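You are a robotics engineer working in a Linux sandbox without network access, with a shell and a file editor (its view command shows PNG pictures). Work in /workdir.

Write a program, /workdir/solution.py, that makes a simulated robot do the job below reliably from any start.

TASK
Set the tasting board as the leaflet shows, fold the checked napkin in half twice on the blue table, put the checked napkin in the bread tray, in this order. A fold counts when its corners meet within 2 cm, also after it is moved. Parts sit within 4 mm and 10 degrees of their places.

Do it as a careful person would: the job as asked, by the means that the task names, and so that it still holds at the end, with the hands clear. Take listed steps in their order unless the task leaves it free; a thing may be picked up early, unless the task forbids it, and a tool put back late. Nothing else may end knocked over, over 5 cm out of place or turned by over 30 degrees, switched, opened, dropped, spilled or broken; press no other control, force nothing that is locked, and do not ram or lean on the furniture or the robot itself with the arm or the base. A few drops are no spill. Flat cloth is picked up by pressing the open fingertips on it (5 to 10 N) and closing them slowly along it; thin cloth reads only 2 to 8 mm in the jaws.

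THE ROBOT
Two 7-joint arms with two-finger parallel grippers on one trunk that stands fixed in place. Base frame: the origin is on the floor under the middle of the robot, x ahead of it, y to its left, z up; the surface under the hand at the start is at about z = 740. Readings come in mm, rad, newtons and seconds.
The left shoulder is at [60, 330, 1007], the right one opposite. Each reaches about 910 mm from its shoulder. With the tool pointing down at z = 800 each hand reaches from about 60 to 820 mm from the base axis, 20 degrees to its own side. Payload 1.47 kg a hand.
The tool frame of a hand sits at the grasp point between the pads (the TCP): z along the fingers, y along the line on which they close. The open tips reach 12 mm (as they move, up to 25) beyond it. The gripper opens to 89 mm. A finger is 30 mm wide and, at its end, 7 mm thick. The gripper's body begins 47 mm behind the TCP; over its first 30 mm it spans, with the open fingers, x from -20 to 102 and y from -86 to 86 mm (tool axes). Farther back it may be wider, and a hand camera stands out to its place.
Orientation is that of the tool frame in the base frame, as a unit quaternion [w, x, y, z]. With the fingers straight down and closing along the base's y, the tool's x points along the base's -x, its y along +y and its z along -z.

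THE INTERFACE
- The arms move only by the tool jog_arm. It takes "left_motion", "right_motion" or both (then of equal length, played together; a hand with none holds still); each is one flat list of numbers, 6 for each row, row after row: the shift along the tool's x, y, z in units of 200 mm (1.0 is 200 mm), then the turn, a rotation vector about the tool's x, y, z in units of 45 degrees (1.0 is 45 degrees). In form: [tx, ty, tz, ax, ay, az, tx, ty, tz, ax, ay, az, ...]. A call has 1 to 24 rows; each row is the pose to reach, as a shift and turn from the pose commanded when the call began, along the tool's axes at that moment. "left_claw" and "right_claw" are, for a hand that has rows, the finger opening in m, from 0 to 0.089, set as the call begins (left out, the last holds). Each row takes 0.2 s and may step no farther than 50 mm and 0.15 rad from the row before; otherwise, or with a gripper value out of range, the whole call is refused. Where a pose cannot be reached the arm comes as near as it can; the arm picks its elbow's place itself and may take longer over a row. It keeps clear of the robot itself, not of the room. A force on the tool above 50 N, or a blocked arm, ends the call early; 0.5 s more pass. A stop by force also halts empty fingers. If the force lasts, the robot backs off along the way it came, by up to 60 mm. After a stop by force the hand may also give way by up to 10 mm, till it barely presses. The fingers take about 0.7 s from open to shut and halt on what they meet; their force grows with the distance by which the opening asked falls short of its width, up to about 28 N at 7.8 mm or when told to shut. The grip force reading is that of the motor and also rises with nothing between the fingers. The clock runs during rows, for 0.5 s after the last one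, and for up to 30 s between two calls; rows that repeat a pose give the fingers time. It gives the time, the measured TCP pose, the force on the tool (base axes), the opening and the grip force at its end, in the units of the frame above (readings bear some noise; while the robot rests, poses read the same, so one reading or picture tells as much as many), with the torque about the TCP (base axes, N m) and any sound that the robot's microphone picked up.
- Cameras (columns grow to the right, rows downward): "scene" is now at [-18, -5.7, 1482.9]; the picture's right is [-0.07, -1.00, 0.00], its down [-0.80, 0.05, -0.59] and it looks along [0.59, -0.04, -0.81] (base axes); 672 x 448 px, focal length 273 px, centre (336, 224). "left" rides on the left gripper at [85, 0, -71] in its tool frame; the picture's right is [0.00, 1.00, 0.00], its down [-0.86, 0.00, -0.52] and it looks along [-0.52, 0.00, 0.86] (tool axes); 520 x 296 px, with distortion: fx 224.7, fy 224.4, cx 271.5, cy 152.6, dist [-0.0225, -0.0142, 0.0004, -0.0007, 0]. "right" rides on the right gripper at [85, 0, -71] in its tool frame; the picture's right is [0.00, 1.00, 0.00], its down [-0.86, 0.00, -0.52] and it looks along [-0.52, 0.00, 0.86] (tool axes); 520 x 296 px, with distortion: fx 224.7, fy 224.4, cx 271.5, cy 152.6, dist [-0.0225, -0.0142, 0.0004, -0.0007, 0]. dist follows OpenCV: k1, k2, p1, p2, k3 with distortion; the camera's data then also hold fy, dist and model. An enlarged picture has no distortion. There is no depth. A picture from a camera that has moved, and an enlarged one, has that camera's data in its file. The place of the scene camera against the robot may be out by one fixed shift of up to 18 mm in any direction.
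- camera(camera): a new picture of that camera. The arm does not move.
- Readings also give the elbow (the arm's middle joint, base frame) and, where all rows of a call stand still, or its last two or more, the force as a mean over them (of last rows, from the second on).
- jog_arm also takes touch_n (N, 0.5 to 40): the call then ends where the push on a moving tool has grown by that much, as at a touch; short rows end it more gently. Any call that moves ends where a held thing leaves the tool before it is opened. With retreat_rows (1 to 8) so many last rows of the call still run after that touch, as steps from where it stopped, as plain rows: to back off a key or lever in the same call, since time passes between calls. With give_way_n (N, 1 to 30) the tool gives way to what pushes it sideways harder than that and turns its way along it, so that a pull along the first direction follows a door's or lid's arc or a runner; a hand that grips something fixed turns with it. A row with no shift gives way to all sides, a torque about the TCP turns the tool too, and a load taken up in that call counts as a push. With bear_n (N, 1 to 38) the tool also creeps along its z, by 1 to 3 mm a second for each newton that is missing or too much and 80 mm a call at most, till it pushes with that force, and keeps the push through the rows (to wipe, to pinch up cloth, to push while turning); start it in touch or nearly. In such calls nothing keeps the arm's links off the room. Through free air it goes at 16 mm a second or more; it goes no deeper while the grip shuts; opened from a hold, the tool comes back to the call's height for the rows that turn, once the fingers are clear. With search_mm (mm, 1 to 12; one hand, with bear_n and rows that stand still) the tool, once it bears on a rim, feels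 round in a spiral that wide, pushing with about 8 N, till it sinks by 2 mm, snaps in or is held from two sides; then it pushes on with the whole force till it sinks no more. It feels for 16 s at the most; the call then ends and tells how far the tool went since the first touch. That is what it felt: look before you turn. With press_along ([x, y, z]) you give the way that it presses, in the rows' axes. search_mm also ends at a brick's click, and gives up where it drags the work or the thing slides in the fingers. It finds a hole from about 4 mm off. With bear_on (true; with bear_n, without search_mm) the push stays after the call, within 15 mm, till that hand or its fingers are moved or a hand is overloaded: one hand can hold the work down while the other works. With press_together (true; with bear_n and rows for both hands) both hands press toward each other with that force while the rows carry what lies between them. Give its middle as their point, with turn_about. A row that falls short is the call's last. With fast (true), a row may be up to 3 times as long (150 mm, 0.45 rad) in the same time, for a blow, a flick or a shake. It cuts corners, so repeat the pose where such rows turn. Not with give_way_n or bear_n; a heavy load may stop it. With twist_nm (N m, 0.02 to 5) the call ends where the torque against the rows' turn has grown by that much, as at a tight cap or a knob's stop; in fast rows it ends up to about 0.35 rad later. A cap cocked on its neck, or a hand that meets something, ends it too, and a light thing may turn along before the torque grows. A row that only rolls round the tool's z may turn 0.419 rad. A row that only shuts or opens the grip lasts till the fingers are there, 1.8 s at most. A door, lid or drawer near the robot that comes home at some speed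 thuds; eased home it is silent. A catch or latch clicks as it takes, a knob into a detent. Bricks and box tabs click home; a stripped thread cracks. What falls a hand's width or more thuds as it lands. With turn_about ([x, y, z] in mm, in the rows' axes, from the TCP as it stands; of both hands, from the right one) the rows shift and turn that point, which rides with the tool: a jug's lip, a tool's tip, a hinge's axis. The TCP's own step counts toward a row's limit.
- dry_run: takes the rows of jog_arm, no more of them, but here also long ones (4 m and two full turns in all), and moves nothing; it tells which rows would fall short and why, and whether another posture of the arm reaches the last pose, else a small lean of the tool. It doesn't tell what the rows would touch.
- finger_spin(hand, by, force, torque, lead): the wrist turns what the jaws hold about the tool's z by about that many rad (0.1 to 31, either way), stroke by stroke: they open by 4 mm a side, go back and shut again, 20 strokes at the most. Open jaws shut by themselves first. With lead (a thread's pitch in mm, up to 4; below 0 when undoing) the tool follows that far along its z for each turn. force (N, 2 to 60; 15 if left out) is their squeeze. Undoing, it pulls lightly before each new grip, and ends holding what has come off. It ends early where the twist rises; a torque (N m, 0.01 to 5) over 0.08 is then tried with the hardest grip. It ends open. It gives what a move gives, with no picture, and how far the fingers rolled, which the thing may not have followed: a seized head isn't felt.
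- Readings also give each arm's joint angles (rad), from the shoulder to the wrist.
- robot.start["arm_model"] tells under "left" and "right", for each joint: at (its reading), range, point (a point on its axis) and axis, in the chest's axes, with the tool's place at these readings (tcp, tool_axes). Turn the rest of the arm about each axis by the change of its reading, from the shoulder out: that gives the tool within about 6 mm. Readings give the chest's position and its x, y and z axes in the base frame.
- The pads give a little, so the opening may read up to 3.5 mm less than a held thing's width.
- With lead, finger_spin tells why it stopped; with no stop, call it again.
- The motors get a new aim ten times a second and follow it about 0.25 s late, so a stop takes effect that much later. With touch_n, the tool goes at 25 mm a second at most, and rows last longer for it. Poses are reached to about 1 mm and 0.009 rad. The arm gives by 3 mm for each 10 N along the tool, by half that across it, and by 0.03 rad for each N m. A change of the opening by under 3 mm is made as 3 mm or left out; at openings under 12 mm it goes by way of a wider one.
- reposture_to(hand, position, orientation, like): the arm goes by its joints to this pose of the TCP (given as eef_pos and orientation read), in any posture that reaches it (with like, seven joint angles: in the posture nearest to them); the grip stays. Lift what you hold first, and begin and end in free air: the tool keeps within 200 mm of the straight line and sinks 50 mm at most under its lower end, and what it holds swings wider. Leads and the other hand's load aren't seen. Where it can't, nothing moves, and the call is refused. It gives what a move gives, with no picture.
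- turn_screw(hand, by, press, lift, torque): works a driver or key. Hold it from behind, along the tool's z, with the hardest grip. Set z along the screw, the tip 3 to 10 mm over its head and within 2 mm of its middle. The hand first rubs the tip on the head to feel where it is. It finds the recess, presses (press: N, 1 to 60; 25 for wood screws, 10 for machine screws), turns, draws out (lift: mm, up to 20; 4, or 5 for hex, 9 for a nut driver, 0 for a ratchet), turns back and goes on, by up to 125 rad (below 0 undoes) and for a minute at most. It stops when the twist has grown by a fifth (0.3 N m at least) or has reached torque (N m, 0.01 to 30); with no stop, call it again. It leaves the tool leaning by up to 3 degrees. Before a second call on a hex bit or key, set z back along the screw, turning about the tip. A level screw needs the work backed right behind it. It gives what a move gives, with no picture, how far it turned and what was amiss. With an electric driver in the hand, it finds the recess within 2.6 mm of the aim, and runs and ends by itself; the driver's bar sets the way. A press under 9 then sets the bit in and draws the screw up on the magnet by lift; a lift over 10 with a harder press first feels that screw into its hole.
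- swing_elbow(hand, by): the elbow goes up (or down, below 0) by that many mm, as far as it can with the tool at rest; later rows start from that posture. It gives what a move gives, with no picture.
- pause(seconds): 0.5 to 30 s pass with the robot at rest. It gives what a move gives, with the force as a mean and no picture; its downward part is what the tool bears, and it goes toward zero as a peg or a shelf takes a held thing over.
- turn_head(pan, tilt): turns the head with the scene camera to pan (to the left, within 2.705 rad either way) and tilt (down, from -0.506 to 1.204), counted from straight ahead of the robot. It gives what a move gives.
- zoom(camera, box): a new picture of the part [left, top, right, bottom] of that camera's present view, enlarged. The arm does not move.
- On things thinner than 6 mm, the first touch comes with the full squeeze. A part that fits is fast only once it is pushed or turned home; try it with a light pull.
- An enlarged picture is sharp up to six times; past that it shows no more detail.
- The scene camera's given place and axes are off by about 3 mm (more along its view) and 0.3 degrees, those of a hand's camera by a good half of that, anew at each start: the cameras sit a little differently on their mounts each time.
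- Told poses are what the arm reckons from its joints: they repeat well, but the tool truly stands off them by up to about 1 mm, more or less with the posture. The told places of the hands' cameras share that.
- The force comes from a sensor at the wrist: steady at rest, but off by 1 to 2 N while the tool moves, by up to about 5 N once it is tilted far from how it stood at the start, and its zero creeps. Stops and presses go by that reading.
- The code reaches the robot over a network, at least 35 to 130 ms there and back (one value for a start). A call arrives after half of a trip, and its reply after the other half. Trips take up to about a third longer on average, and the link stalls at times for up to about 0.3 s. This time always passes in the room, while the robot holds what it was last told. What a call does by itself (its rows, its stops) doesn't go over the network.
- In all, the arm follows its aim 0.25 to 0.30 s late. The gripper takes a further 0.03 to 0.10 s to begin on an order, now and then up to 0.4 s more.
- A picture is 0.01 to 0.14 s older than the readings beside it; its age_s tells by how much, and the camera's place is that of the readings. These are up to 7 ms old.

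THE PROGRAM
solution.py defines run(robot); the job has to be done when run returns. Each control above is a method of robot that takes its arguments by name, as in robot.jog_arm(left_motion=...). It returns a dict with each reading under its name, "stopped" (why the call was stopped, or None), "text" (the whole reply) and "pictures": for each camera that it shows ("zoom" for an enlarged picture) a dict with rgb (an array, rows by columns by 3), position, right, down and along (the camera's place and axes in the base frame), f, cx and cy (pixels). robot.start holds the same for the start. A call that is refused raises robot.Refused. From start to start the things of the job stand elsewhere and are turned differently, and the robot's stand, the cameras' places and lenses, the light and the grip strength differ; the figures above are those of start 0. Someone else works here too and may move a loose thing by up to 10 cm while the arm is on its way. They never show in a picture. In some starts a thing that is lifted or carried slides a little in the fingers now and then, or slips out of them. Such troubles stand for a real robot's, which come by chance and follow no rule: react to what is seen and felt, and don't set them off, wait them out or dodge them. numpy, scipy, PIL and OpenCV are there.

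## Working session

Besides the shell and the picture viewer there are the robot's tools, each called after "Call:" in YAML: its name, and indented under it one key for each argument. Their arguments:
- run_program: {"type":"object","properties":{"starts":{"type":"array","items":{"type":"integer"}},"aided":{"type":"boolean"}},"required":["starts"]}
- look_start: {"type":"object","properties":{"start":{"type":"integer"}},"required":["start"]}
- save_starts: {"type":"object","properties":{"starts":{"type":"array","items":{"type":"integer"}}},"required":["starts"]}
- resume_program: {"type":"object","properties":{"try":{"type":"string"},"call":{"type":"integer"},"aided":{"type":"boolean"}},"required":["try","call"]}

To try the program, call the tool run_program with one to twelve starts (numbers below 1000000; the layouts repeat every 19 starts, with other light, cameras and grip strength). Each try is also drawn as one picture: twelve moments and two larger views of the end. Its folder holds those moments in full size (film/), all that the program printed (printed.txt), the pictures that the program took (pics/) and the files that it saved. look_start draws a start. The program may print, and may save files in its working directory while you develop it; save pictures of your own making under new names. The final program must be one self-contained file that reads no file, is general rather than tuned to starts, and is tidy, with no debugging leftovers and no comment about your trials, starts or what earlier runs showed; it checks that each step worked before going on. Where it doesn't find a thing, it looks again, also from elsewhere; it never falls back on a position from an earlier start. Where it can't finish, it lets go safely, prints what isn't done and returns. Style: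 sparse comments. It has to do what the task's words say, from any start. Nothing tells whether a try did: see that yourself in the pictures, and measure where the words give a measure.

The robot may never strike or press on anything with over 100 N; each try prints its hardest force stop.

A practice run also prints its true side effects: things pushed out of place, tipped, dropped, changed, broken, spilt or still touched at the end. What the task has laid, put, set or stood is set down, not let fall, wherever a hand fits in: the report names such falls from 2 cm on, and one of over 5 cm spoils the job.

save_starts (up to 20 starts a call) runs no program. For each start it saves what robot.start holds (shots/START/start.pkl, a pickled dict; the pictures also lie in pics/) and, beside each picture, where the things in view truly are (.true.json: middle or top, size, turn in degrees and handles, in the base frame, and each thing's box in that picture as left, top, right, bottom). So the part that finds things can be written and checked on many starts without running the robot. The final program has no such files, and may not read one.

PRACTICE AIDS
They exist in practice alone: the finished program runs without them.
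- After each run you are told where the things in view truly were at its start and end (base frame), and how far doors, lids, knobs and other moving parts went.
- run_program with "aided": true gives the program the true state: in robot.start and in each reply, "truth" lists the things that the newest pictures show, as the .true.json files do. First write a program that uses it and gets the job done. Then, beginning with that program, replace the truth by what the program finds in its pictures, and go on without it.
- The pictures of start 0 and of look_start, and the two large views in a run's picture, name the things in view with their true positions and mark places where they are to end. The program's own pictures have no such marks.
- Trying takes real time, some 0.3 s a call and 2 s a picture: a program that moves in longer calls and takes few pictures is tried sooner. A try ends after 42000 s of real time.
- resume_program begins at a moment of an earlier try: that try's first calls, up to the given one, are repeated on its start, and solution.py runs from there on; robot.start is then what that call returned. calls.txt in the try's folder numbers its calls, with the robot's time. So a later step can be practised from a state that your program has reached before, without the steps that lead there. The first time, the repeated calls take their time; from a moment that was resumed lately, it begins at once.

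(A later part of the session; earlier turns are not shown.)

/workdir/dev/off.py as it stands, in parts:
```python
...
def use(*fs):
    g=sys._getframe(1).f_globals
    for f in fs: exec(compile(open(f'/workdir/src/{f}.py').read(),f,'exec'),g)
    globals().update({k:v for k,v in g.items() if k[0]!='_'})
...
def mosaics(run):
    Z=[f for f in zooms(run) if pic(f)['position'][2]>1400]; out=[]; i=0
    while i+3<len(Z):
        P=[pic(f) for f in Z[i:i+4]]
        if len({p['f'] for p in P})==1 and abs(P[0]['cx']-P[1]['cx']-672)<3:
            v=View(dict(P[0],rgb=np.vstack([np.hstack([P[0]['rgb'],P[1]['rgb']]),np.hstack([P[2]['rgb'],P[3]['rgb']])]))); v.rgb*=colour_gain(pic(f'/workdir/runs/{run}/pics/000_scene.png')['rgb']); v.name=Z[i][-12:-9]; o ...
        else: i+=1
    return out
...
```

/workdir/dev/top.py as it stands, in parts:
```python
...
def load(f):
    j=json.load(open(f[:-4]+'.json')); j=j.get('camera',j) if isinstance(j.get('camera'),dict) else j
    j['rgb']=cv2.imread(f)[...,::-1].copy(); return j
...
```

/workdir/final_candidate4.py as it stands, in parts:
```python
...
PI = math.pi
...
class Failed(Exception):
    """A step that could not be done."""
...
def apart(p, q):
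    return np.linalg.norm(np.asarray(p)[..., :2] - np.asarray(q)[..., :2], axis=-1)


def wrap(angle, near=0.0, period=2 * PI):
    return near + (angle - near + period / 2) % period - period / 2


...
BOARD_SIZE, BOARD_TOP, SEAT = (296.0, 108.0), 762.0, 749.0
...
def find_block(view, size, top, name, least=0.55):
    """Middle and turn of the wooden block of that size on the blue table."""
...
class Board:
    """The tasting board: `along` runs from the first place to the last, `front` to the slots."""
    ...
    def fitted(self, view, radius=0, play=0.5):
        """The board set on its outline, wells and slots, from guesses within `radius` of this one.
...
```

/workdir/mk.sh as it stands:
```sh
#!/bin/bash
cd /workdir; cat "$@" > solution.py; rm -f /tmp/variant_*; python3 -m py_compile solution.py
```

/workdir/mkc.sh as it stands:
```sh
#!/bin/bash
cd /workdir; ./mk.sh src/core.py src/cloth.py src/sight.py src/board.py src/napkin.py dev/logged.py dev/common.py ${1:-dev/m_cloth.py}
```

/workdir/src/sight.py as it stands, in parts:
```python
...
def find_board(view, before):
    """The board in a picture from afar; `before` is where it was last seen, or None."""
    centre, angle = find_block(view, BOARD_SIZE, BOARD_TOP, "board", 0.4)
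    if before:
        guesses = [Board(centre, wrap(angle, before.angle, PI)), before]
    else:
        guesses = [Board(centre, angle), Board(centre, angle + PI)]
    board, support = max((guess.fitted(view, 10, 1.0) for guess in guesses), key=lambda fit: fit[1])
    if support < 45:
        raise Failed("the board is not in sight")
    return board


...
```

View /workdir/runs/187_start226/film.png

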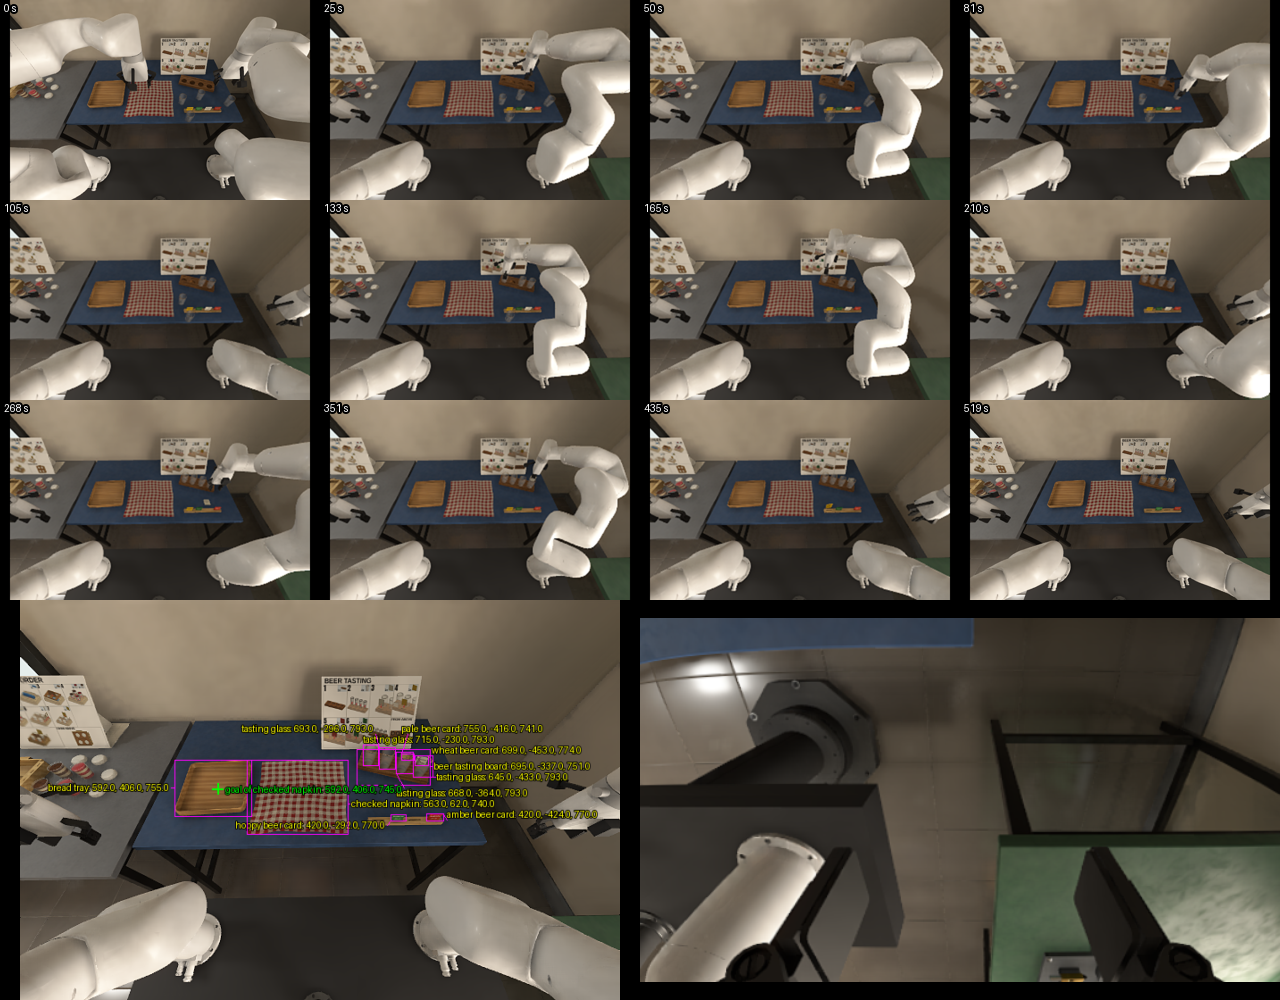

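View /workdir/pics/m.png

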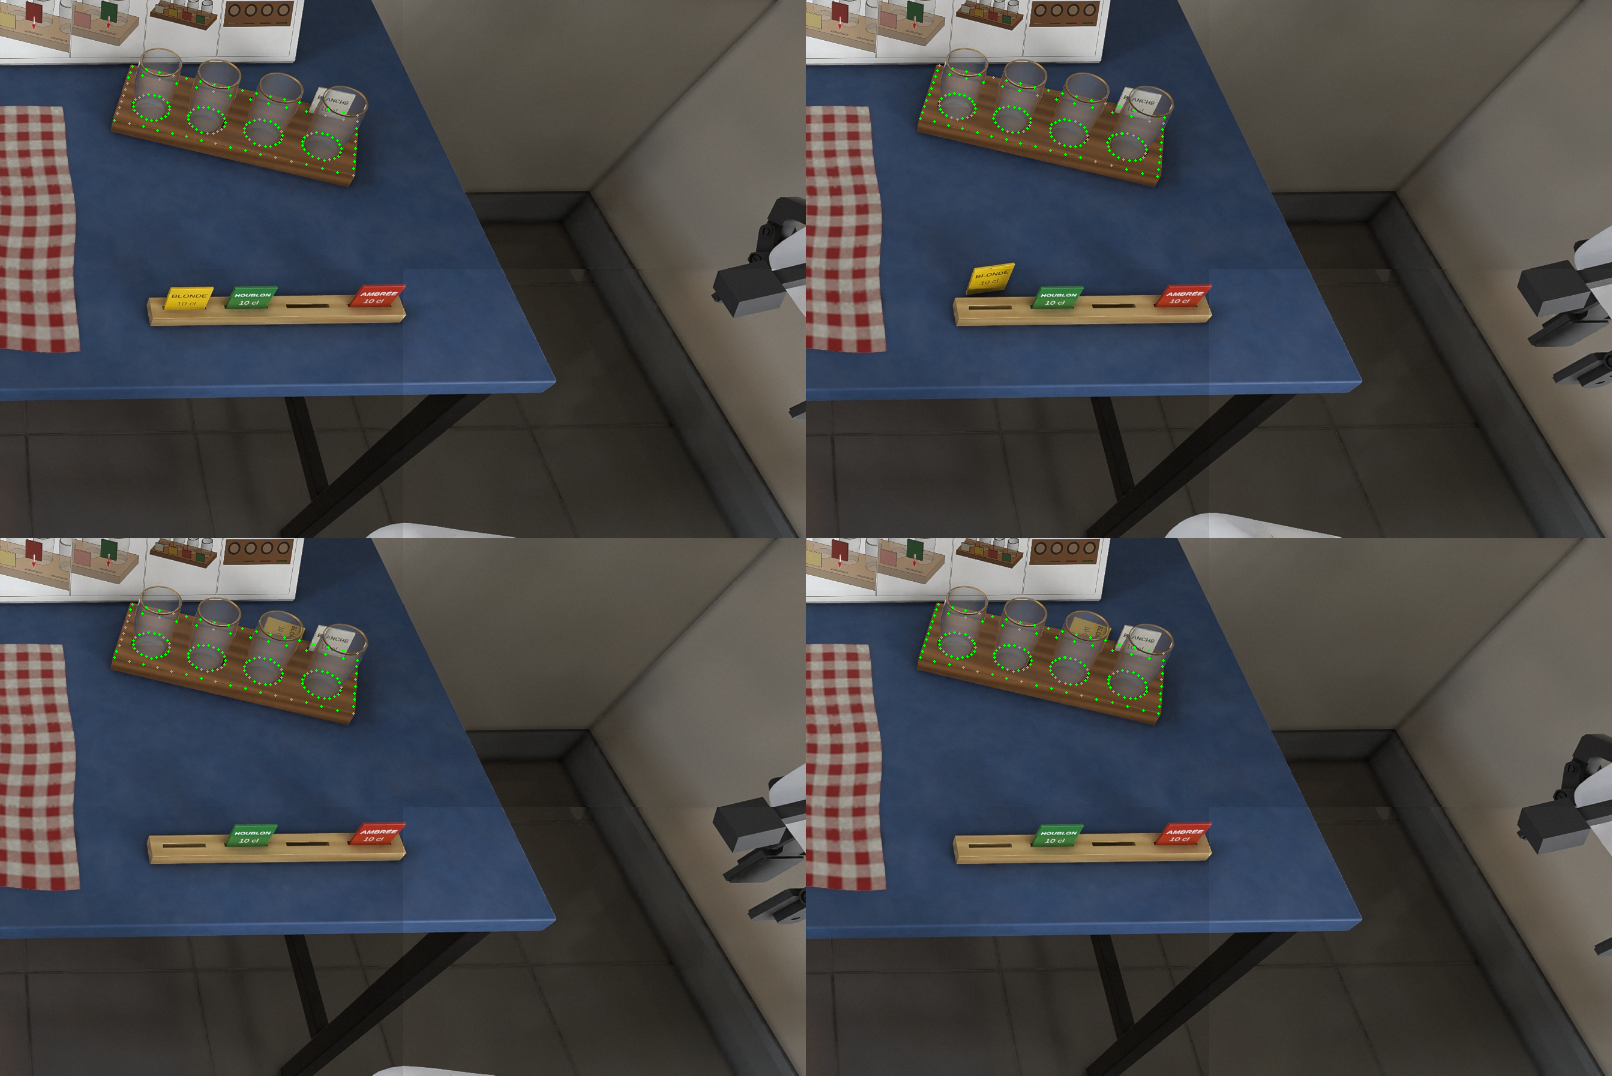

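```bash
cd /workdir && sed -n '305,$p' runs/187_start226/log.txt | grep -v "zoom look<__init__\|settle<\|rise<" | cut -c1-150 | head -150
```

```text
305 repost park<__init__<survey<set_board
311 jog_ar travel<place_card<set_board | r [719.3, -383.8, 915.1] F[0.8, 0.4, 0.3] w20.8
312 jog_ar look_at_slot<place_card<set_board | r [718.6, -381.7, 847.2] F[0.4, 0.4, 0.5] w20.8
313 jog_ar grip<look_at_slot<place_card<set_board | r [718.2, -381.8, 846.8] F[0.4, 0.4, -0.3] w20.8
314 zoom look<look_at_slot<place_card<set_board
316 jog_ar travel<find_standing_card<pick_card<place_card | r [437.1, -220.6, 915.8] F[0.2, 0.6, -0.2] w20.8
317 jog_ar view_from<find_standing_card<pick_card<place_card | r [437.0, -221.3, 870.1] F[0.4, 0.2, -0.2] w20.8
318 zoom look<view_from<find_standing_card<pick_card
319 jog_ar view_from<find_standing_card<pick_card<place_card | r [449.7, -231.3, 844.5] F[0.4, 0.5, -0.1] w20.8
320 zoom look<view_from<find_standing_card<pick_card
321 jog_ar view_from<find_standing_card<pick_card<place_card | r [450.9, -233.4, 845.7] F[0.3, 0.5, -0.2] w20.8
322 zoom look<view_from<find_standing_card<pick_card
327 jog_ar pick_card<place_card<set_board | r [451.3, -234.1, 802.9] F[0.3, 0.5, -0.1] w20.8
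328 jog_ar grip<pick_card<place_card<set_board | r [451.2, -233.0, 803.0] F[0.4, 0.7, 0.1] w2.8
329 jog_ar place_card<set_board | r [450.9, -233.4, 820.9] F[0.1, 0.4, -0.4] w2.8
330 jog_ar carry_along<place_card<set_board | r [451.1, -241.0, 834.1] F[0.3, 0.3, -0.4] w2.8
331 jog_ar carry_along<place_card<set_board | r [539.8, -470.0, 811.4] F[0.4, 0.6, -0.4] w2.8
332 jog_ar carry_along<place_card<set_board | r [736.4, -439.3, 832.5] F[0.0, 0.4, -0.4] w2.8
333 jog_ar carry_along<place_card<set_board | r [726.7, -385.3, 835.0] F[1.4, -0.3, 0.0] w3.2
334 jog_ar insert_card<place_card<set_board | r [725.1, -384.2, 833.8] F[1.6, 0.2, -0.3] w3.2
335 camera look<insert_card<place_card<set_board
337 jog_ar make_safe<set_board | l [259.6, 599.8, 960.0] F[0.0, 0.0, 0.0] w88.8
338 jog_ar grip<make_safe<set_board | r [728.0, -386.2, 831.5] F[0.2, 0.3, -0.4] w24.0
339 jog_ar make_safe<set_board | r [727.5, -386.3, 914.3] F[0.6, 0.5, -0.5] w24.0
340 jog_ar park<__init__<survey<set_board | r [260.1, -599.8, 960.0] F[0.3, 0.7, -0.2] w24.0
345 jog_ar find<__init__<survey<set_board | r [501.7, -209.6, 1127.9] F[0.2, 0.3, -0.1] w88.8
346 camera look<find<__init__<survey
347 jog_ar park<find<__init__<survey | r [259.1, -600.8, 961.4] F[0.3, 0.6, 0.1] w88.8
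348 jog_ar make_safe<set_board | l [259.6, 599.7, 960.0] F[0.0, -0.1, 0.0] w88.8
349 jog_ar make_safe<set_board | r [259.4, -600.8, 961.5] F[0.3, 0.7, -0.1] w88.8
350 jog_ar park<__init__<survey<set_board | r [259.8, -599.6, 960.2] F[0.4, 0.7, 0.1] w88.8
355 jog_ar find<__init__<survey<set_board | r [500.1, -209.9, 1130.4] F[0.1, 0.2, 0.2] w88.8
356 camera look<find<__init__<survey
357 jog_ar park<find<__init__<survey | r [259.8, -599.8, 961.0] F[0.2, 0.6, -0.3] w88.8
358 jog_ar make_safe<set_board | l [259.5, 599.8, 960.0] F[0.1, -0.2, -0.4] w88.8
359 jog_ar make_safe<set_board | r [259.7, -599.8, 960.9] F[0.1, 0.5, -0.2] w88.8
360 jog_ar make_safe | l [259.5, 599.8, 960.0] F[0.1, -0.1, -0.3] w88.8
361 jog_ar make_safe | r [259.7, -599.8, 960.9] F[-0.1, 0.5, -0.2] w88.8
362 jog_ar park | l [259.6, 599.8, 960.0] F[0.2, -0.1, -0.2] w88.8 | r [258.9, -599.9, 960.0] F[0.3, 0.8, -0.3] w88.8
```

```bash
cd /workdir && cat > dev/t_sup.py <<'E'
from off import *
import time,os
from multiprocessing import Pool
use('core','cloth','sight','board')
def one(run):
    out=[]; before=None
    for v in mosaics(run):
        try: c,a=find_block(v,BOARD_SIZE,BOARD_TOP,'board',0.4)
        except Failed: out.append('nb'); continue
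        G=[Board(c,wrap(a,before.angle,PI)),before] if before else [Board(c,a),Board(c,a+PI)]
        f10=[g.fitted(v,10,1.0) for g in G]
        b,s=max(f10,key=lambda f:f[1])
        b2,s2=G[0].fitted(v,20,1.0) if before else (b,s)
        e10=apart(f10[0][0].centre,b.centre) if before else 0
        out.append(f"{s:.0f}"+(f"[10:{e10:.0f}mm/{f10[0][1]:.0f}]" if e10>4 else "")+(f"[20:{apart(b2.centre,b.centre):.0f}mm/{s2:.0f}]" if apart(b2.centre,b.centre)>4 else ""))
        before=b
    return run,out
runs=[r for r in sorted(os.listdir('/workdir/runs')) if r[:3] in('184','187')]
with Pool(4) as p:
    for r,o in p.imap(one,runs): print(r,int(r.split('start')[1])%19,' '.join(o),flush=True)
E
nproc; time python dev/t_sup.py
```

```text
2
184_start208 18 186 186 172 155 145 130 112 109 101
184_start209 0 142 136 125 124 107 108 88 93 81
184_start210 1 104 112 110 116 108 93 109 97 87
184_start211 2 167 157 148 140 138 122 116 107 107 101 94 89 99 85
184_start212 3 200 198 185 171 158 135 126 115 108
184_start213 4 160 152 156 156 144 129 119 107 98
184_start214 5 165 177 156 151 130 132 119 106 99
184_start215 6 125 131 123 121 125 104 106 94 90 69
184_start216 7 122 113 122 110 108 100 91 94 74
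184_start217 8 161 168 157 157 143 143 135 124 117 113
184_start218 9 179 180 170 157 143 118 98 104 96 94
184_start219 10 199 203 189 180 169 160 140 127 116
187_start220 11 171 171 164 155 142 131 116 94 94
187_start221 12 164 164 179 163 149 127 120 109 99 96 88 92 84 81
187_start222 13 134 130 128 114 114 115 99 75 66 60
187_start223 14 119 118 140 118 112 112 103 89 84
187_start224 15 171 175 161 150 144 138 117 111 104
187_start225 16 126 143 149 144 139 126 102 86 85
187_start226 17 108 102 90 79 59 46 44 42 46 43 41 41
187_start228 0 134 143 134 135 107 104 88 91 68
187_start230 2 159 162 154 141 130 128 118 116 100 92
187_start237 9 156 153 145 134 133 102 95 94 91
187_start239 11 196 190 179 164 161 140 143 128 116 111
187_start249 2 144 143 142 137 127 106 112 116 98 82
real	2m10.034s
user	4m6.168s
sys	0m3.102s
```

```bash
cd /workdir && python - <<'E'
s=open('src/sight.py').read()
s=s.replace("""    if support < 45:
        raise Failed("the board is not in sight")""","""    if support < (25 if before else 45):  # glasses in the wells hide many of its edges
        raise Failed("the board is not in sight")""")
open('src/sight.py','w').write(s)
E
ls dev | tr '\n' ' '; echo; cat dev/resumed.py; cat mkc.sh; grep -l "place_card" dev/m_*.py; sed -n 330,345p runs/187_start226/calls.txt | cut -c1-160
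```

```text
b1.py b2.py common.py dev_sum.py e1.py e10.py e11.py e12.py e13.py e14.py e2.py e3.py e4.py e5.py e6.py e7.py e8.py e9.py f1.py f2.py f3.py f4.py ik.py lay.py lib0.py lib1.py lib2.py logged.py m_all.py m_all2.py m_board.py m_card.py m_carry.py m_carry2.py m_carry3.py m_carry4.py m_cloth.py m_flat.py m_flat2.py m_kin.py m_log.py m_nudge.py m_park.py m_peek.py m_peek2.py m_rel.py m_scan.py m_seat.py m_slip.py m_tow.py m_tow2.py m_tow3.py m_tow4.py m_tow5.py m_tow6.py mont.py off.py old resumed.py t10.py t11.py t3.py t4.py t5.py t6.py t7.py t8.py t9.py t_226.py t_board.py t_cal.py t_cards.py t_flip.py t_gain.py t_lag.py t_packets.py t_place.py t_r5.py t_red.py t_route.py t_route2.py t_routes.py t_routes2.py t_sight.py t_sight2.py t_stages.py t_stand.py t_strips.py t_strips2.py t_sup.py t_top.py t_tray3.py t_tray4.py t_tray5.py t_trayshift.py t_trayview.py top.py tops.py viz.py zs.py 


class Resumed:
    def __init__(s, robot):
        s.r = robot; pics = {c: robot.camera(camera=c)['pictures'][c] for c in ('scene', 'left', 'right')}
        s.start = dict(robot.pause(seconds=0.5), pictures=pics)
    def __getattr__(s, k): return getattr(s.r, k)
def variant(n):
    import os
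    k=0
    while True:
        try: os.close(os.open(f'/tmp/variant_{k}',os.O_CREAT|os.O_EXCL)); return k%n
        except FileExistsError: k+=1
#!/bin/bash
cd /workdir; ./mk.sh src/core.py src/cloth.py src/sight.py src/board.py src/napkin.py dev/logged.py dev/common.py ${1:-dev/m_cloth.py}
dev/m_card.py
330 467.1 s jog_arm
331 472.5 s jog_arm
332 478.0 s jog_arm
333 480.0 s jog_arm
334 481.1 s jog_arm
335 481.2 s camera
336 482.4 s jog_arm
337 483.3 s jog_arm
338 484.9 s jog_arm
339 486.2 s jog_arm
340 489.6 s jog_arm
341 489.8 s zoom
342 489.9 s zoom
343 490.0 s zoom
344 490.1 s zoom
345 494.4 s jog_arm
```

```bash
cd /workdir && cat dev/m_card.py; cat dev/logged.py; cat dev/m_log.py; cat dev/m_all2.py; cat src/napkin.py src/cloth.py
```

```text
_ff=fit_flat_card
def fit_flat_card(v,f,c):
    r=_ff(v,f,c); print('face',f.mean(0)[:2].round(),len(f),r and round(math.degrees(r[1]))); return r
def resumed_arms(robot):
    arms=Arms(Logged(Resumed(robot)))
    arms.yaw[R]=wrist_yaw(arms.pose(R)[3],arms.tcp(R))
    rise(arms); arms.move({R:pose([470,-420,1030],PI)},{R:89},rest=3)
    for c in ('scene',R): arms.gain[c]=colour_gain(robot.camera(camera=c)['pictures'][c]['rgb'])
    arms.calibrate_hand(R); return arms
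def run(robot):
    arms=resumed_arms(robot)
    arms.park([R],{R:1.5*PI}); t=truth(robot,'beer tasting board')
    board=Board(at_height(t['centre'],BOARD_TOP),math.radians(t['yaw']))
    seen=Survey(arms,board); arms.calibrate_scene(seen.view,seen.board.wells+seen.board.slots,board.wells+board.slots)
    k=int(open('/tmp/card_k').read())
    try: attempt(arms, lambda failures: place_card(arms, Survey(arms,board), k, failures), 2); arms.park([R]); print('DONE')
    except Failed as e: print('FAILED',e)


class Logged:
    def __init__(s, robot):
        s.r = robot; s.f = open('log.txt', 'w'); s.n = 0; s.start = robot.start; s.Refused = robot.Refused
    def __getattr__(s, k):
        fn = getattr(s.r, k)
        def call(**a):
            import sys
            fr = sys._getframe(1); names = []
            while fr and len(names) < 4 and fr.f_code.co_name != 'run':
                if fr.f_code.co_name not in ('play', 'follow', 'move', 'shift_by', '<lambda>', 'attempt', '<listcomp>', '<dictcomp>'): names.append(fr.f_code.co_name)
                fr = fr.f_back
            r = fn(**a); s.n += 1
            t = f"{s.n} {k[:6]} {'<'.join(names)}"
            for h in ('left', 'right'):
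                if h + '_motion' in a and h + '_eef_pos' in r:
                    t += f" | {h[0]} {np.round(r[h+'_eef_pos'],1).tolist()} F{np.round(r[h+'_wrist_force'],1).tolist()} w{r[h+'_width']}"
            if r.get('stopped'): t += ' STOP ' + r['stopped'][:70]
            s.f.write(t + '\n'); s.f.flush()
            return r
        return call


_run=run
def run(robot): _run(Logged(robot))


_run=run; _toc=take_open_corner; _flip=flip; _fn=find_napkin; S={}; import json
def note(arms,tag):
    C=corners(arms.robot)[[1,2,0,3]]; s=S['strip']; S.setdefault('d',{})[tag]=np.round((C-s.point(0,0))@np.c_[s.along,s.across,UP],1).tolist(); json.dump(S['d'],open('data.json','w'))
    return round(max(np.linalg.norm(p-q) for p in C for q in C))
def find_napkin(arms,folds,turn=0.0):
    n=_fn(arms,folds,turn); S[folds]=n
    if folds==2 and 'fold' not in S['d']: print('FOLD',note(arms,'fold'),end=' ')
    return n
def take_open_corner(arms,strip):
    S['strip']=s=strip; S['arms']=arms; note(arms,'strip'); M=np.c_[s.along,s.across]
    S['d']['seen']=[((S[1].corner(a*s.along+c*s.across)-s.point(0,0))@M).round(1).tolist() for a,c in((-1,-1),(1,-1),(1,1))]
    S['d']['wR']=arms.width(R); S['d']['mid']=s.middle.tolist(); S['d']['shift']=arms.shift['scene'].tolist()
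    _toc(arms,strip)
    try: note(arms,'held')
    except Exception: pass
def flip(arms,strip):
    g=arms.grip
    def grip(c,rest=3):
        if R in c:
            S['d']['F']=[arms.force(h).tolist() for h in HANDS]; S['d']['w']=[arms.width(h) for h in HANDS]; arms.look(L)
            try: note(arms,'landed')
            except Exception: pass
        g(c,rest)
    arms.grip=grip; _flip(arms,strip); del arms.grip
def run(robot):
    _run(Logged(robot)); print('TRAY',note(S['arms'],'tray'))
    t=truth(robot,'checked napkin'); S['d']['end']=[t['own_corners'],t['centre']]; json.dump(S['d'],open('data.json','w'))


# ---------------------------------------------------------------- folding the napkin

BITE = 35.0


class Strip:
    """The once-folded napkin: u counts from its near end, v from its open edge to the crease."""

    def __init__(self, middle, angle=PI / 4):
        self.middle, self.angle = middle, angle
        self.along, self.across = heading(angle), heading(angle - PI / 2)

    def point(self, u, v, z=0.0):
        return self.middle + (u - NAPKIN / 2) * self.along + (v - NAPKIN / 4) * self.across + z * UP

    def hold(self, hand, p, degrees, lean):
        """The pose with the shut fingertips at p, turned by so many degrees against the strip."""
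        return within_reach(hand, p, self.angle + math.radians(degrees), SHUT, lean)


def place_for_strip(view, napkin):
    """A free stretch of table on which both arms reach the once-folded napkin."""
    points = grid(CLOTH * UP, X, span(100, 1000, 4), Y, span(-600, 600, 4))
    rgb = view.sample(points)
    table = table_top(rgb)
    cloth = ndimage.binary_dilation(napkin.covers(points), iterations=3)
    free = ndimage.binary_closing(is_table(rgb) | cloth, iterations=2) | ~ndimage.binary_erosion(table, iterations=6)
    strips = Strip(grid(CLOTH * UP, X, span(440, 620, 5), Y, span(-160, 160, 5)).reshape(-1, 3))

    def room(mask, vs):
        inside = 4 * (ndimage.distance_transform_edt(mask) - ndimage.distance_transform_edt(~mask))
        covered = np.array([strips.point(u, v) for u in span(0, 375, 15) for v in vs])
        index = np.moveaxis((covered - points[0, 0])[..., :2] / 4, -1, 0)
        return ndimage.map_coordinates(inside, index, order=1, mode="nearest").min(0)

    cramped = np.maximum(25 - room(table, [-5, 185]), 0) + np.maximum(25 - room(free, span(-45, 195, 15)), 0)
    stretch = sum(np.maximum(apart(strips.point(u, 150), SHOULDERS[h]) - reach, 0)
                  for h, u, reach in ((R, 352, 760), (L, 210, 645), (L, 210, 660)))
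    return Strip(strips.middle[np.argmin(3 * cramped + stretch + apart(strips.middle, [520, -20]) / 5)])


def pinch(arms, goals, gaps, drift=np.zeros(3)):
    """Presses the open fingertips on the cloth and closes them along it, gap by gap. Returns the poses then.

    With `drift` the hand moves along, a step ahead of the jaws, so that the finger on that side stays put.
    """
    def pressing(way):
        now = {}
        for h, P in goals.items():
            down = axes(P)[:, 2]
            now[h] = shifted(P, drift * way + down * (arms.tcp(h)[2] - P[2]) / down[2])
        return now

    arms.touch_down(goals)
    arms.move(pressing(0), rest=3, bear_n=7)
    for gap in gaps:
        way = (gaps[0] - max(gap - 4, 3)) / 2
        arms.play({h: [P] for h, P in pressing(way).items()}, {h: gap for h in goals}, bear_n=7)
    arms.grip({h: 0 for h in goals}, rest=0)
    base = pressing(way)
    arms.move({h: shifted(P, 12 * UP) for h, P in base.items()})
    check_hold(arms, goals)
    return base


def check_hold(arms, hands):
    if not all(arms.holds(h) for h in hands):
        raise Failed("the napkin is not in the fingers")


def let_go(arms, hands):
    arms.grip({h: 24 for h in hands}, rest=2)
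    arms.shift_by(hands, 100 * UP)


def pinch_fold(arms, hand, spot, inward, yaw):
    """Pinches a folded edge against a finger that stays put on the cloth. Returns the pose and the way inward."""
    def over(p, turn=0.0):
        return fingertips_at(p, min(yaw + turn, 2 * PI + bearing(p - SHOULDERS[hand])), opening)

    spot, toward_camera, opening = at_height(spot, CLOTH + 6), -heading(yaw), BITE + 9
    arms.follow({hand: [over(spot + 120 * UP), over(spot + 60 * UP)]}, {hand: opening}, rest=2)
    close = Cloth(arms.look(hand), spot, 110, 0.5)
    ends = [close.edge(spot + s * toward_camera, -inward, 30) for s in (-5, 55)]
    turn = wrap(bearing(ends[1] - ends[0]) - bearing(toward_camera))
    inward = heading(bearing(inward) + turn)
    goal = over(at_height(ends[0] + 5 * toward_camera + (BITE - opening / 2) * inward, CLOTH + 1), turn)
    return pinch(arms, {hand: goal}, [*np.arange(opening, 5, -4), 0], inward)[hand], inward


def middle_line(arms, napkin):
    """Poses for pinching the open napkin at both ends of its middle line, measured by the hands' cameras."""
    middle, angle, size = napkin.frame()
    ahead, left = heading(angle), heading(angle + PI / 2)
    outward, inward_yaw = {L: left, R: -left}, {L: PI / 2, R: 1.5 * PI}
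    arms.move({h: pose(at_height(middle + o * (size[1] / 2 - 10), 890), inward_yaw[h] + angle)
               for h, o in outward.items()}, {L: OPEN, R: OPEN}, rest=2)
    seen, corners, spots, sign = [], [], {}, None
    for h, o in outward.items():
        arms.calibrate_hand(h)
        side = Cloth(arms.look(h), middle + o * size[1] / 2, 250)
        seen += [napkin.corner(o + ahead), napkin.corner(o - ahead)]
        corners += [side.corner(o + ahead), side.corner(o - ahead)]
        spots[h], sign = side.check_line(side.edge(np.mean(corners[-2:], 0), o) - 20.5 * o, ahead, sign)
    if apart(seen, corners).max() > 22:
        raise Failed("the napkin is not where it was")
    turn = bearing(spots[L] - spots[R]) - PI / 2
    goals = {h: fingertips_at(p, inward_yaw[h] + turn, 40) for h, p in spots.items()}
    arms.move({h: shifted(P, 45 * UP) for h, P in goals.items()}, {L: 40, R: 40}, rest=1)
    for h, o in outward.items():
        close, edge = Cloth(arms.look(h), spots[h], 70, 0.5), spots[h] + 20.5 * o
        if apart([close.edge(edge, o, 10), close.check_line(spots[h], ahead, sign)[0]], [edge, spots[h]]).max() > 4:
            raise Failed("the napkin is not where it was")
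    arms.calibrate_scene(napkin.view, seen, corners)
    return goals


def first_fold(arms):
    """Lifts the napkin by its middle line, turns it and lays it down doubled; the right hand keeps hold."""
    arms.park(yaws={L: PI / 2, R: 1.5 * PI})
    napkin = find_napkin(arms, folds=0)
    strip = place_for_strip(arms.look("scene"), napkin)
    base = pinch(arms, middle_line(arms, napkin), [40, 14, 0])
    centre, turn = (base[L][:3] + base[R][:3]) / 2, strip.angle - base[L][3]
    way = [(centre + t * (strip.point(180, -67) - centre), t, 197) for t in np.linspace(0, 1, 6)]
    way += [(strip.point(180, v), 1, z) for v, z in ((-42, 168), (9, 122), (60, 71), (103, 34), (137, 14), (158, 10))]
    routes = {h: [] for h in HANDS}
    for (p, share, z), (h, P) in itertools.product(way, base.items()):
        tips = p + Rotation.from_rotvec(share * turn * UP).apply(P[:3] - centre)
        routes[h].append(within_reach(h, at_height(tips, P[2] - SHUT + z), P[3] + share * turn, SHUT))
    arms.follow(routes, step=20)
    let_go(arms, [L])
    return strip


def take_open_corner(arms, strip):
    """Stands the strip's near end on edge with the right hand, so that the left can grip both layers by their faces."""
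    def raised(u, v, share):
        return foot + Rotation.from_rotvec(-share * PI / 2 * hinge).apply(strip.point(u, v) - foot)

    foot, hinge, left = strip.point(10, 0), heading(strip.angle - PI / 4), heading(strip.angle + PI / 4)
    raising = [strip.hold(R, raised(20, 158, t) + 10 * (1 - t) * UP, 180 - 45 * t, -0.6 * t * hinge)
               for t in span(0, 1, 0.25)]
    arms.follow({R: raising[1:]}, step=15, rest=2)
    goal = strip.hold(L, raised(31, 52, 1) - 4 * left, 135, hinge)
    before = shifted(goal, -55 * axes(goal)[:, 2])
    approach = [pose(at_height(before[:3] + 40 * hinge + 190 * left, 900), goal[3]),
                shifted(before, 40 * left + 50 * UP), before]
    arms.follow({L: approach[:2]}, {L: 85})
    arms.last = arms.robot.swing_elbow(hand=L, by=300)
    arms.move({L: before})
    arms.move({L: goal}, step=15, rest=1)
    for opening in (60, 40, 20, 0, 0):
        arms.grip({L: opening}, rest=0)
    try:
        check_hold(arms, HANDS)
    except Failed:
        arms.grip({L: 60})
        arms.follow({L: approach[::-1]})
        arms.follow({R: raising[::-1]}, step=15)
        raise


def flip(arms, strip):
    """Carries the strip's near end over onto its far end, by the crease and by the open corner."""
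    crease = [(130, 146, 120, 90, 0.55), (200, 151, 125, 65, 0.45), (280, 150, 95, 40, 0.25),
              (339, 149, 45, 28, 0.05), (354, 149, 14, 25, 0)]
    corner = [(110, 49, 100, 0.3, 0), (200, 49, 125, 0.33, 0), (280, 48, 95, 0.4, 0.15),
              (335, 47, 45, 0.45, 0.25), (351, 47, 18, 0.45, 0.25)]
    along, across = strip.along, strip.across
    arms.follow({R: [strip.hold(R, strip.point(*p), turn, -lean * across) for *p, turn, lean in crease],
                 L: [strip.hold(L, strip.point(*p), 90, lean * across - back * along) for *p, lean, back in corner]},
                step=20)
    arms.grip({R: 24}, rest=1)  # first, or the taut cloth pulls the corners aside
    arms.grip({L: 16}, rest=1)
    out = -arms.tool(L)[:, 2]
    away = {R: (25 * UP, 70 * UP - 20 * along, 130 * UP - 120 * along),
            L: (25 * out + 10 * along, 70 * out + 20 * along, 150 * out - 40 * across)}
    arms.follow({h: [shifted(arms.pose(h), step) for step in away[h]] for h in HANDS}, step=15)


def second_fold(arms, strip):
    """Folds the strip in half, taking hold of its crease again if it has slipped. Returns how it is turned."""
    arms.park([L] if arms.holds(R) else HANDS)
    seen = Strip(*find_napkin(arms, 1, strip.angle).frame(strip.angle)[:2])
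    if not arms.holds(R) or apart(seen.middle, strip.middle) > 20:
        strip = Strip(seen.point(175, 92), seen.angle)
        let_go(arms, [R])
        pinch_fold(arms, R, strip.point(20, 176), -strip.across, strip.angle + PI)
    take_open_corner(arms, strip)
    flip(arms, strip)
    arms.park()
    return find_napkin(arms, 2, strip.angle).frame(strip.angle)[1]


def fold_napkin(arms):
    """Folds the napkin twice. Returns the bearing from its second fold to its loose ends."""
    strip = attempt(arms, lambda _: first_fold(arms))
    return attempt(arms, lambda _: second_fold(arms, strip), 3)


# ---------------------------------------------------------------- putting the napkin in the tray

TRAY_SIZE, TRAY_RIM = (255.0, 255.0), 770.0
OFF_MIDDLE, TRAIL, SLANT = 45.0, 86.0, 0.66


class Tray:
    """The bread tray; `way` is the direction across it that points most to the left."""

    def __init__(self, view):
        centre, angle = find_block(view, TRAY_SIZE, TRAY_RIM, "tray")
        marks, steps = np.array(outline_marks(view, centre, angle, TRAY_SIZE)), span(-19.5, 19.5)
        p, n = (Rotation.from_rotvec(angle * UP).apply(marks[:, i]) for i in (0, 1))
        r, _, b = channels(view.sample(centre + p[:, None] + steps[:, None] * n[:, None]))
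        *shift, turn = robust_solve(np.c_[n[:, :2], np.cross(p, n)[:, 2]], (r > 0.9 * b).sum(1) - 22, 4)[0]
        self.view, self.centre = view, centre + [*shift, 0]
        self.way = heading(wrap(angle + turn, PI / 2, PI / 2))
        self.side = np.cross(UP, self.way)

    def distance(self, p):
        """How far p is outside the tray's outline."""
        return np.abs((p - self.centre) @ np.c_[self.way, self.side]).max(-1) - TRAY_SIZE[0] / 2

    def holds(self, napkin):
        """Whether all of the napkin is seen through the tray's opening."""
        return np.mean(self.distance(napkin.view.at_height(napkin.points, TRAY_RIM)) < 4) > 0.995

    def shift(self, view):
        """How far the tray has moved, by what the arm does not hide of it."""
        points = grid(self.centre - 15 * UP, X, span(-300, 300, 2), Y, span(-300, 300, 2))
        shape = hull(largest(is_wood(self.view.sample(points)) & (self.distance(points) < 20)))[50:-50, 50:-50]
        rgb = view.sample(points)
        now = ndimage.binary_opening(is_wood(rgb), iterations=5).astype(np.float32) - is_table(rgb)
        shifts = grid(np.zeros(3), X, span(-100, 100, 2), Y, span(-100, 100, 2))
        match = cv2.matchTemplate(now, shape.astype(np.float32), cv2.TM_CCORR) - 5 * apart(shifts, [0, 0])
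        return shifts.reshape(-1, 3)[match.argmax()]


def tow(start, outward, tray):
    """Poses that draw the napkin clear of the tray, round in a curve and over the rim, and square it inside.

    `outward` is the bearing that its held edge faces. Held off the middle, it trails at a slant and turns
    late; the hand does the same, or it would fan the layers out. The curve ends before the rim, since a
    crease that is pushed sideways there rolls up. The hand rises most at the rim: the corner that hangs
    from it would push the tray along.
    """
    way = heading(bearing(tray.way) + 0.05)
    turn = late = outward + SLANT
    middle, yaw, route = start[:3] - TRAIL * heading(turn), start[3] - turn, [shifted(start, 12 * UP)]
    for _ in range(300):
        rest = tray.centre - 21 * tray.side - middle
        ahead, aside = rest @ way, rest @ np.cross(UP, way)
        if ahead < 2:
            break
        steer = math.atan2(aside, max(35, 0.2 * ahead)) if ahead > 35 else 0.45
        cramped = heading(turn) @ way < -0.6 and tray.distance(middle) < 220
        if not cramped or apart(route[-1], SHOULDERS[L]) > 660:
            turn += np.clip(bearing(way) + steer - turn, -0.2, 0.08)
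        late += (turn - late) / 4
        middle = middle + 5 * heading(turn)
        hand = middle + TRAIL * heading(turn)
        lift = np.interp(tray.distance(hand), [-70, -20, 35, 100], [44, 58, 58, 20])
        route.append(pose(at_height(hand, start[2] + np.interp(ahead, [5, 50], [19, lift])), yaw + late))
    return route[::-2][::-1]


def draw_in(arms, route, tray):
    """Follows the route. Where the napkin catches on the rim and pushes the tray, it is lifted free."""
    rim, over = (max(1, int(np.argmax([tray.distance(P[:3]) < d for P in route]))) for d in (75, -15))
    arms.follow({L: route[:rim]}, step=8)
    check_hold(arms, [L])
    if np.linalg.norm(tray.shift(arms.look("scene"))) > 20:
        raise Failed("the tray is not where it was")
    arms.follow({L: route[rim - 1:over]}, step=8)
    pushed = tray.shift(arms.look("scene"))
    higher = 25 * UP * (np.linalg.norm(pushed) > 5)
    rest = [shifted(P, pushed + higher * 0.85 ** i) for i, P in enumerate(route[over:])]
    arms.follow({L: [shifted(route[over - 1], higher)] + rest}, step=8)


def put_in_tray(arms, angle):
    """Takes the folded napkin by its second fold and draws it, low, into the tray."""
    def look():
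        arms.park(yaws={L: 1.5 * PI})
        tray, napkin = arms.find(Tray, L, [430]), find_napkin(arms, 2, angle)
        return tray, napkin, tray.holds(napkin)

    def carry(_):
        nonlocal angle
        tray, napkin, done = look()
        if done:
            return
        middle, angle, size = napkin.frame(angle)
        spot = middle - heading(angle) * size[0] / 2 + heading(angle - PI / 2) * OFF_MIDDLE
        base, inward = pinch_fold(arms, L, spot, heading(angle), angle + 1.5 * PI)
        try:
            draw_in(arms, tow(base, bearing(inward) + PI, tray), tray)
        finally:
            angle += arms.pose(L)[3] - base[3]
        let_go(arms, [L])
        if not look()[2]:
            raise Failed("the napkin does not lie in the tray")

    attempt(arms, carry)


# ---------------------------------------------------------------- seeing the napkin

NAPKIN, CHECK = 360.0, 15.0
CLOTH = TABLE + 1


def largest(mask):
    labels, count = ndimage.label(mask)
    return labels == 1 + np.argmax(np.bincount(labels.ravel())[1:]) if count else mask


class Cloth:
    """The napkin's outline and checks as a picture shows them around a point."""

    def __init__(self, view, near, radius, step=1.0):
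        self.view, self.origin, self.radius, self.step = view, np.array(near, float), radius, step
        steps = span(-radius, radius, step)
        points = grid(self.origin, X, steps, Y, steps)
        r, g, b = channels(cv2.GaussianBlur(view.sample(points), (0, 0), 0.8))
        red = ndimage.binary_opening((r > 1.65 * g) & (g < 1.4 * b) & (r > 25), np.ones((int(4 / step),) * 2))
        near_red = ndimage.distance_transform_edt(~red) * step < 25 if red.any() else red
        mask = near_red & (r > 0.88 * b) & ((g < 1.33 * b) | (r > 2 * g)) & ((r > 1.3 * g) | (r > 60))
        mask = ndimage.binary_opening(mask & view.sees(points), np.ones((int(3 / step),) * 2))
        self.mask = ndimage.binary_fill_holes(largest(ndimage.binary_closing(mask, np.ones((3, 3)))))
        self.points = points[self.mask]
        self.area = len(self.points) * step ** 2

    def frame(self, turn=0.0):
        """Middle, turn (the one nearest to `turn`) and size of the rectangle round the outline."""
        angle = wrap(math.radians(cv2.minAreaRect(self.points[:, :2].astype(np.float32))[2]), turn, PI / 2)
        ahead, left = heading(angle), heading(angle + PI / 2)
        uv = (self.points - self.origin) @ np.array([ahead, left]).T
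        middle = (uv.min(0) + uv.max(0)) / 2
        return self.origin + middle[0] * ahead + middle[1] * left, angle, np.ptp(uv, axis=0)

    def corner(self, outward):
        if not self.area:
            raise Failed("the napkin is not where it was")
        return self.points[np.argmax(self.points @ outward)] + 0.5 * self.step * unit(outward)

    def covers(self, points):
        index = ((points - self.origin)[..., :2] + self.radius) / self.step
        return ndimage.map_coordinates(self.mask.astype(np.float32), np.moveaxis(index, -1, 0), order=1) > 0.5

    def edge(self, p, outward, reach=25.0):
        """Where the outline crosses the line through p, within `reach` of it."""
        steps = span(-reach, reach, self.step / 2)
        inside = self.covers(p + steps[:, None] * outward)
        if not inside.any() or inside[-1]:
            raise Failed("the napkin's edge is not where it was")
        return p + steps[np.flatnonzero(inside)[-1]] * outward

    def check_line(self, p, along, sign=None):
        """The border between two checks nearest to p, and its sign: +1 where red follows white."""
        steps = span(-2.2 * CHECK, 2.2 * CHECK, 0.5)
        r, g, _ = channels(self.view.sample(grid(p, along, steps, np.cross(UP, along), span(-10, 10, 0.5))))
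        redness, window = np.log(r / g).mean(1), np.hanning(len(steps))
        wave = np.sum(window * (redness - np.average(redness, weights=window)) * np.exp(-1j * PI * steps / CHECK))
        rising = -np.angle(wave) * CHECK / PI - CHECK / 2
        offsets = {1: wrap(rising, 0, 2 * CHECK), -1: wrap(rising + CHECK, 0, 2 * CHECK)}
        sign = sign or min(offsets, key=lambda s: abs(offsets[s]))
        return p + offsets[sign] * along, sign


def find_napkin(arms, folds, turn=0.0):
    """The napkin, which has to have the size that so many folds give it."""
    def outline(view):
        napkin = Cloth(view, [520, 100, CLOTH + 4 * folds], 600, 2.0)
        if napkin.area < 8000:
            raise Failed("the napkin is not in sight")
        middle, _, size = napkin.frame()
        radius = np.linalg.norm(size) / 2 + 10
        napkin = Cloth(arms.look(view.camera, middle, radius), middle, radius + 20)
        wanted = NAPKIN / np.array([[1, 1], [1, 2], [2, 2]][folds])
        if np.abs(napkin.frame(turn)[2] - 1.03 * wanted).max() > 25 or napkin.area < 0.8 * wanted.prod():
            raise Failed(f"the napkin does not lie {('open', 'folded once', 'folded twice')[folds]}")
        return napkin

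    return arms.find(outline, L, [60, 430])
```

```bash
cd /workdir && echo 1 > /tmp/card_k && ./mk.sh src/core.py src/cloth.py src/sight.py src/board.py dev/logged.py dev/common.py dev/resumed.py dev/m_card.py && python -c "import ast;ast.parse(open('solution.py').read())" && cat dev/common.py | head -40
cat > dev/t_187.py <<'E'
import json,glob,numpy as np
np.set_printoptions(linewidth=200,suppress=True)
def sp(C): C=np.array(C); return max(np.linalg.norm(p-q) for p in C for q in C)
for f in sorted(glob.glob('/workdir/runs/187_*/data.json')):
    d=json.load(open(f)); n=int(f.split('start')[1].split('/')[0])
    F=np.array(d['fold']); 
    # tray frame: rotate by the packet's turn
    T=np.array(d['tray']); E=np.array(d['end'][0])[[1,2,0,3]]; c=np.array(d['end'][1])
    a=np.arctan2(*(E.mean(0)-c)[1::-1]); 
    # corners lie at +along,-across from the centre: bearing along + 45deg
    al=np.array([np.cos(a-np.pi/4),np.sin(a-np.pi/4),0]); ac=np.array([al[1],-al[0],0])
    E=(E-E[3])@np.c_[al,ac,[0,0,1]]
    print(n,n%19,'fold %.0f'%sp(F),(F-F[3])[:3].T.round(0).astype(int).tolist(),'tray %.1f'%sp(T),E[:3].T.round(0).astype(int).tolist(),'seen',np.round(d['seen']).astype(int).tolist())
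E
python dev/t_187.py
```

```text
def variant(n):
    import os
    k=0
    while True:
        try: os.close(os.open(f'/tmp/variant_{k}',os.O_CREAT|os.O_EXCL)); return k%n
        except FileExistsError: k+=1
def truth(robot,name):
    for t in robot.camera(camera='scene')['truth']:
        if t['name']==name: return t
def corners(robot): return np.array(truth(robot,'checked napkin')['own_corners'],float)
def report(robot,tag,d,c):
    C=corners(robot); m=C.mean(0); I=lambda v:np.round(v).astype(int).tolist()
    print(tag,'d',I((C-m)@d),'c',I((C-m)@c),'z',I(C[:,2]-741),'SPREAD',round(max(np.linalg.norm(p-q) for p in C for q in C))); return C
def local(robot,tag,S,d,c):
    C=corners(robot)-S; print(tag,[[int(round(p@d+180)),int(round(p@c+90)),int(p[2])] for p in C]); return C
def tips(p,yaw,lean=(0,0),opening=0):
    P=pose(p,yaw,lean); return shifted(P,-axes(P)[:,2]*tip_reach(opening))
class Resumed:
    def __init__(s, robot):
        s.r = robot; pics = {c: robot.camera(camera=c)['pictures'][c] for c in ('scene', 'left', 'right')}
        s.start = dict(robot.pause(seconds=0.5), pictures=pics)
    def __getattr__(s, k): return getattr(s.r, k)
220 11 fold 16 [[13, 11, 12], [-4, -11, -5], [1, 5, 1]] tray 12.9 [[10, 5, 11], [9, 4, 2], [2, 5, 1]] seen [[8, -8], [371, -3], [363, 182]]
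221 12 fold 15 [[15, 11, 11], [-2, -8, -3], [1, 6, 1]] tray 19.3 [[16, 12, 12], [-8, -14, -2], [2, 6, 1]] seen [[-2, 1], [369, -4], [361, 180]]
222 13 fold 15 [[13, 8, 8], [-4, -11, -7], [1, 6, 1]] tray 13.0 [[12, 10, 10], [-3, -8, -4], [1, 4, 1]] seen [[-2, 3], [371, -2], [364, 182]]
223 14 fold 16 [[16, 13, 11], [-2, -8, -5], [1, 4, 1]] tray 19.8 [[11, -6, 11], [1, -10, -1], [2, 2, 1]] seen [[-3, 3], [368, -7], [366, 178]]
224 15 fold 13 [[12, 8, 10], [-2, -6, -6], [1, 8, 1]] tray 12.4 [[9, 1, 9], [6, 5, -1], [2, 9, 1]] seen [[0, 1], [369, -4], [364, 179]]
225 16 fold 14 [[8, 4, 12], [-6, -13, -5], [2, 4, 1]] tray 14.1 [[2, -4, 8], [3, -2, 1], [2, 7, 1]] seen [[0, 1], [373, -2], [364, 183]]
228 0 fold 13 [[12, 11, 11], [2, -3, -4], [1, 6, 1]] tray 12.7 [[11, 6, 11], [7, 4, 1], [2, 7, 1]] seen [[2, -2], [369, -3], [361, 181]]
230 2 fold 16 [[16, 12, 11], [0, -6, -8], [2, 5, 2]] tray 13.8 [[11, 3, 11], [7, 4, -1], [2, 7, 1]] seen [[-5, 0], [365, -12], [362, 174]]
237 9 fold 17 [[16, 12, 10], [-4, -9, -10], [1, 7, 1]] tray 19.8 [[18, 0, 13], [1, -7, -6], [2, 5, 1]] seen [[6, -6], [368, -6], [363, 179]]
239 11 fold 14 [[13, 8, 12], [-3, -8, -6], [1, 8, 1]] tray 11.7 [[8, 1, 9], [5, 3, -2], [2, 8, 1]] seen [[6, -8], [369, -8], [366, 178]]
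249 2 fold 12 [[10, 8, 10], [-1, -6, -7], [2, 5, 1]] tray 10.9 [[6, 1, 9], [4, 2, -3], [2, 5, 1]] seen [[0, -2], [369, -6], [364, 179]]
```

Call:
resume_program:
  try: "187_start226"
  call: 339
  aided: true

```text
start 226: the program ran to its end; ended at 887 s after 257 calls; force stops 0; side effects: none; picture: runs/188_start226/film.png
truly, at the start (base frame, mm): beer tasting board middle [696.0, -337.0, 751.0], turned 71.0 degrees; tasting glass middle [493.0, -179.0, 784.0], turned -18.0 degrees; wheat beer card middle [420.0, -358.0, 770.0], turned -90.0 degrees; tasting glass middle [534.0, -323.0, 784.0], turned -154.0 degrees; pale beer card middle [420.0, -226.0, 770.0], turned -90.0 degrees; tasting glass middle [473.0, -524.0, 784.0], turned 129.0 degrees; amber beer card middle [420.0, -424.0, 770.0], turned -90.0 degrees; tasting glass middle [352.0, -210.0, 784.0], turned -144.0 degrees; hoppy beer card middle [420.0, -292.0, 770.0], turned -90.0 degrees; checked napkin middle [563.0, 62.0, 740.0], its own corners [[379.0, 250.0, 741.0], [378.0, -112.0, 741.0], [738.0, -120.0, 741.0], [739.0, 243.0, 741.0]], 100% lying open; blue table top [695.0, 20.0, 740.0], turned -90.0 degrees; bread tray top [592.0, 406.0, 745.0], turned -87.0 degrees
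truly, at the end (base frame, mm): beer tasting board middle [696.0, -337.0, 751.0], turned 71.0 degrees; tasting glass middle [715.0, -230.0, 793.0], turned -16.0 degrees; wheat beer card middle [699.0, -453.0, 774.0], turned -109.0 degrees; tasting glass middle [668.0, -364.0, 793.0], turned -154.0 degrees; pale beer card middle [724.0, -384.0, 774.0], turned 71.0 degrees; tasting glass middle [645.0, -433.0, 793.0], turned 129.0 degrees; amber beer card middle [420.0, -424.0, 770.0], turned -90.0 degrees; tasting glass middle [693.0, -296.0, 793.0], turned -144.0 degrees; hoppy beer card middle [420.0, -292.0, 770.0], turned -90.0 degrees; checked napkin middle [563.0, 62.0, 740.0], its own corners [[379.0, 250.0, 741.0], [378.0, -112.0, 741.0], [738.0, -120.0, 741.0], [739.0, 243.0, 741.0]], 100% lying open; blue table top [695.0, 20.0, 740.0], turned -90.0 degrees; bread tray top [592.0, 406.0, 745.0], turned -87.0 degrees; bread tray middle [592.0, 406.0, 755.0], turned -87.0 degrees
face [ 756. -415.] 2019 None
face [ 756. -415.] 1970 None
face [ 508. -305.] 2051 243
face [ 500. -300.] 2108 90
an arm was stopped: stopped in row 1 (right hand): the held thing left the tool; the commanded pose is now the measured one; trying again
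face [ 505. -272.] 2121 None
face [ 505. -271.] 1971 90
face [ 501. -341.] 2061 90
DONE
```

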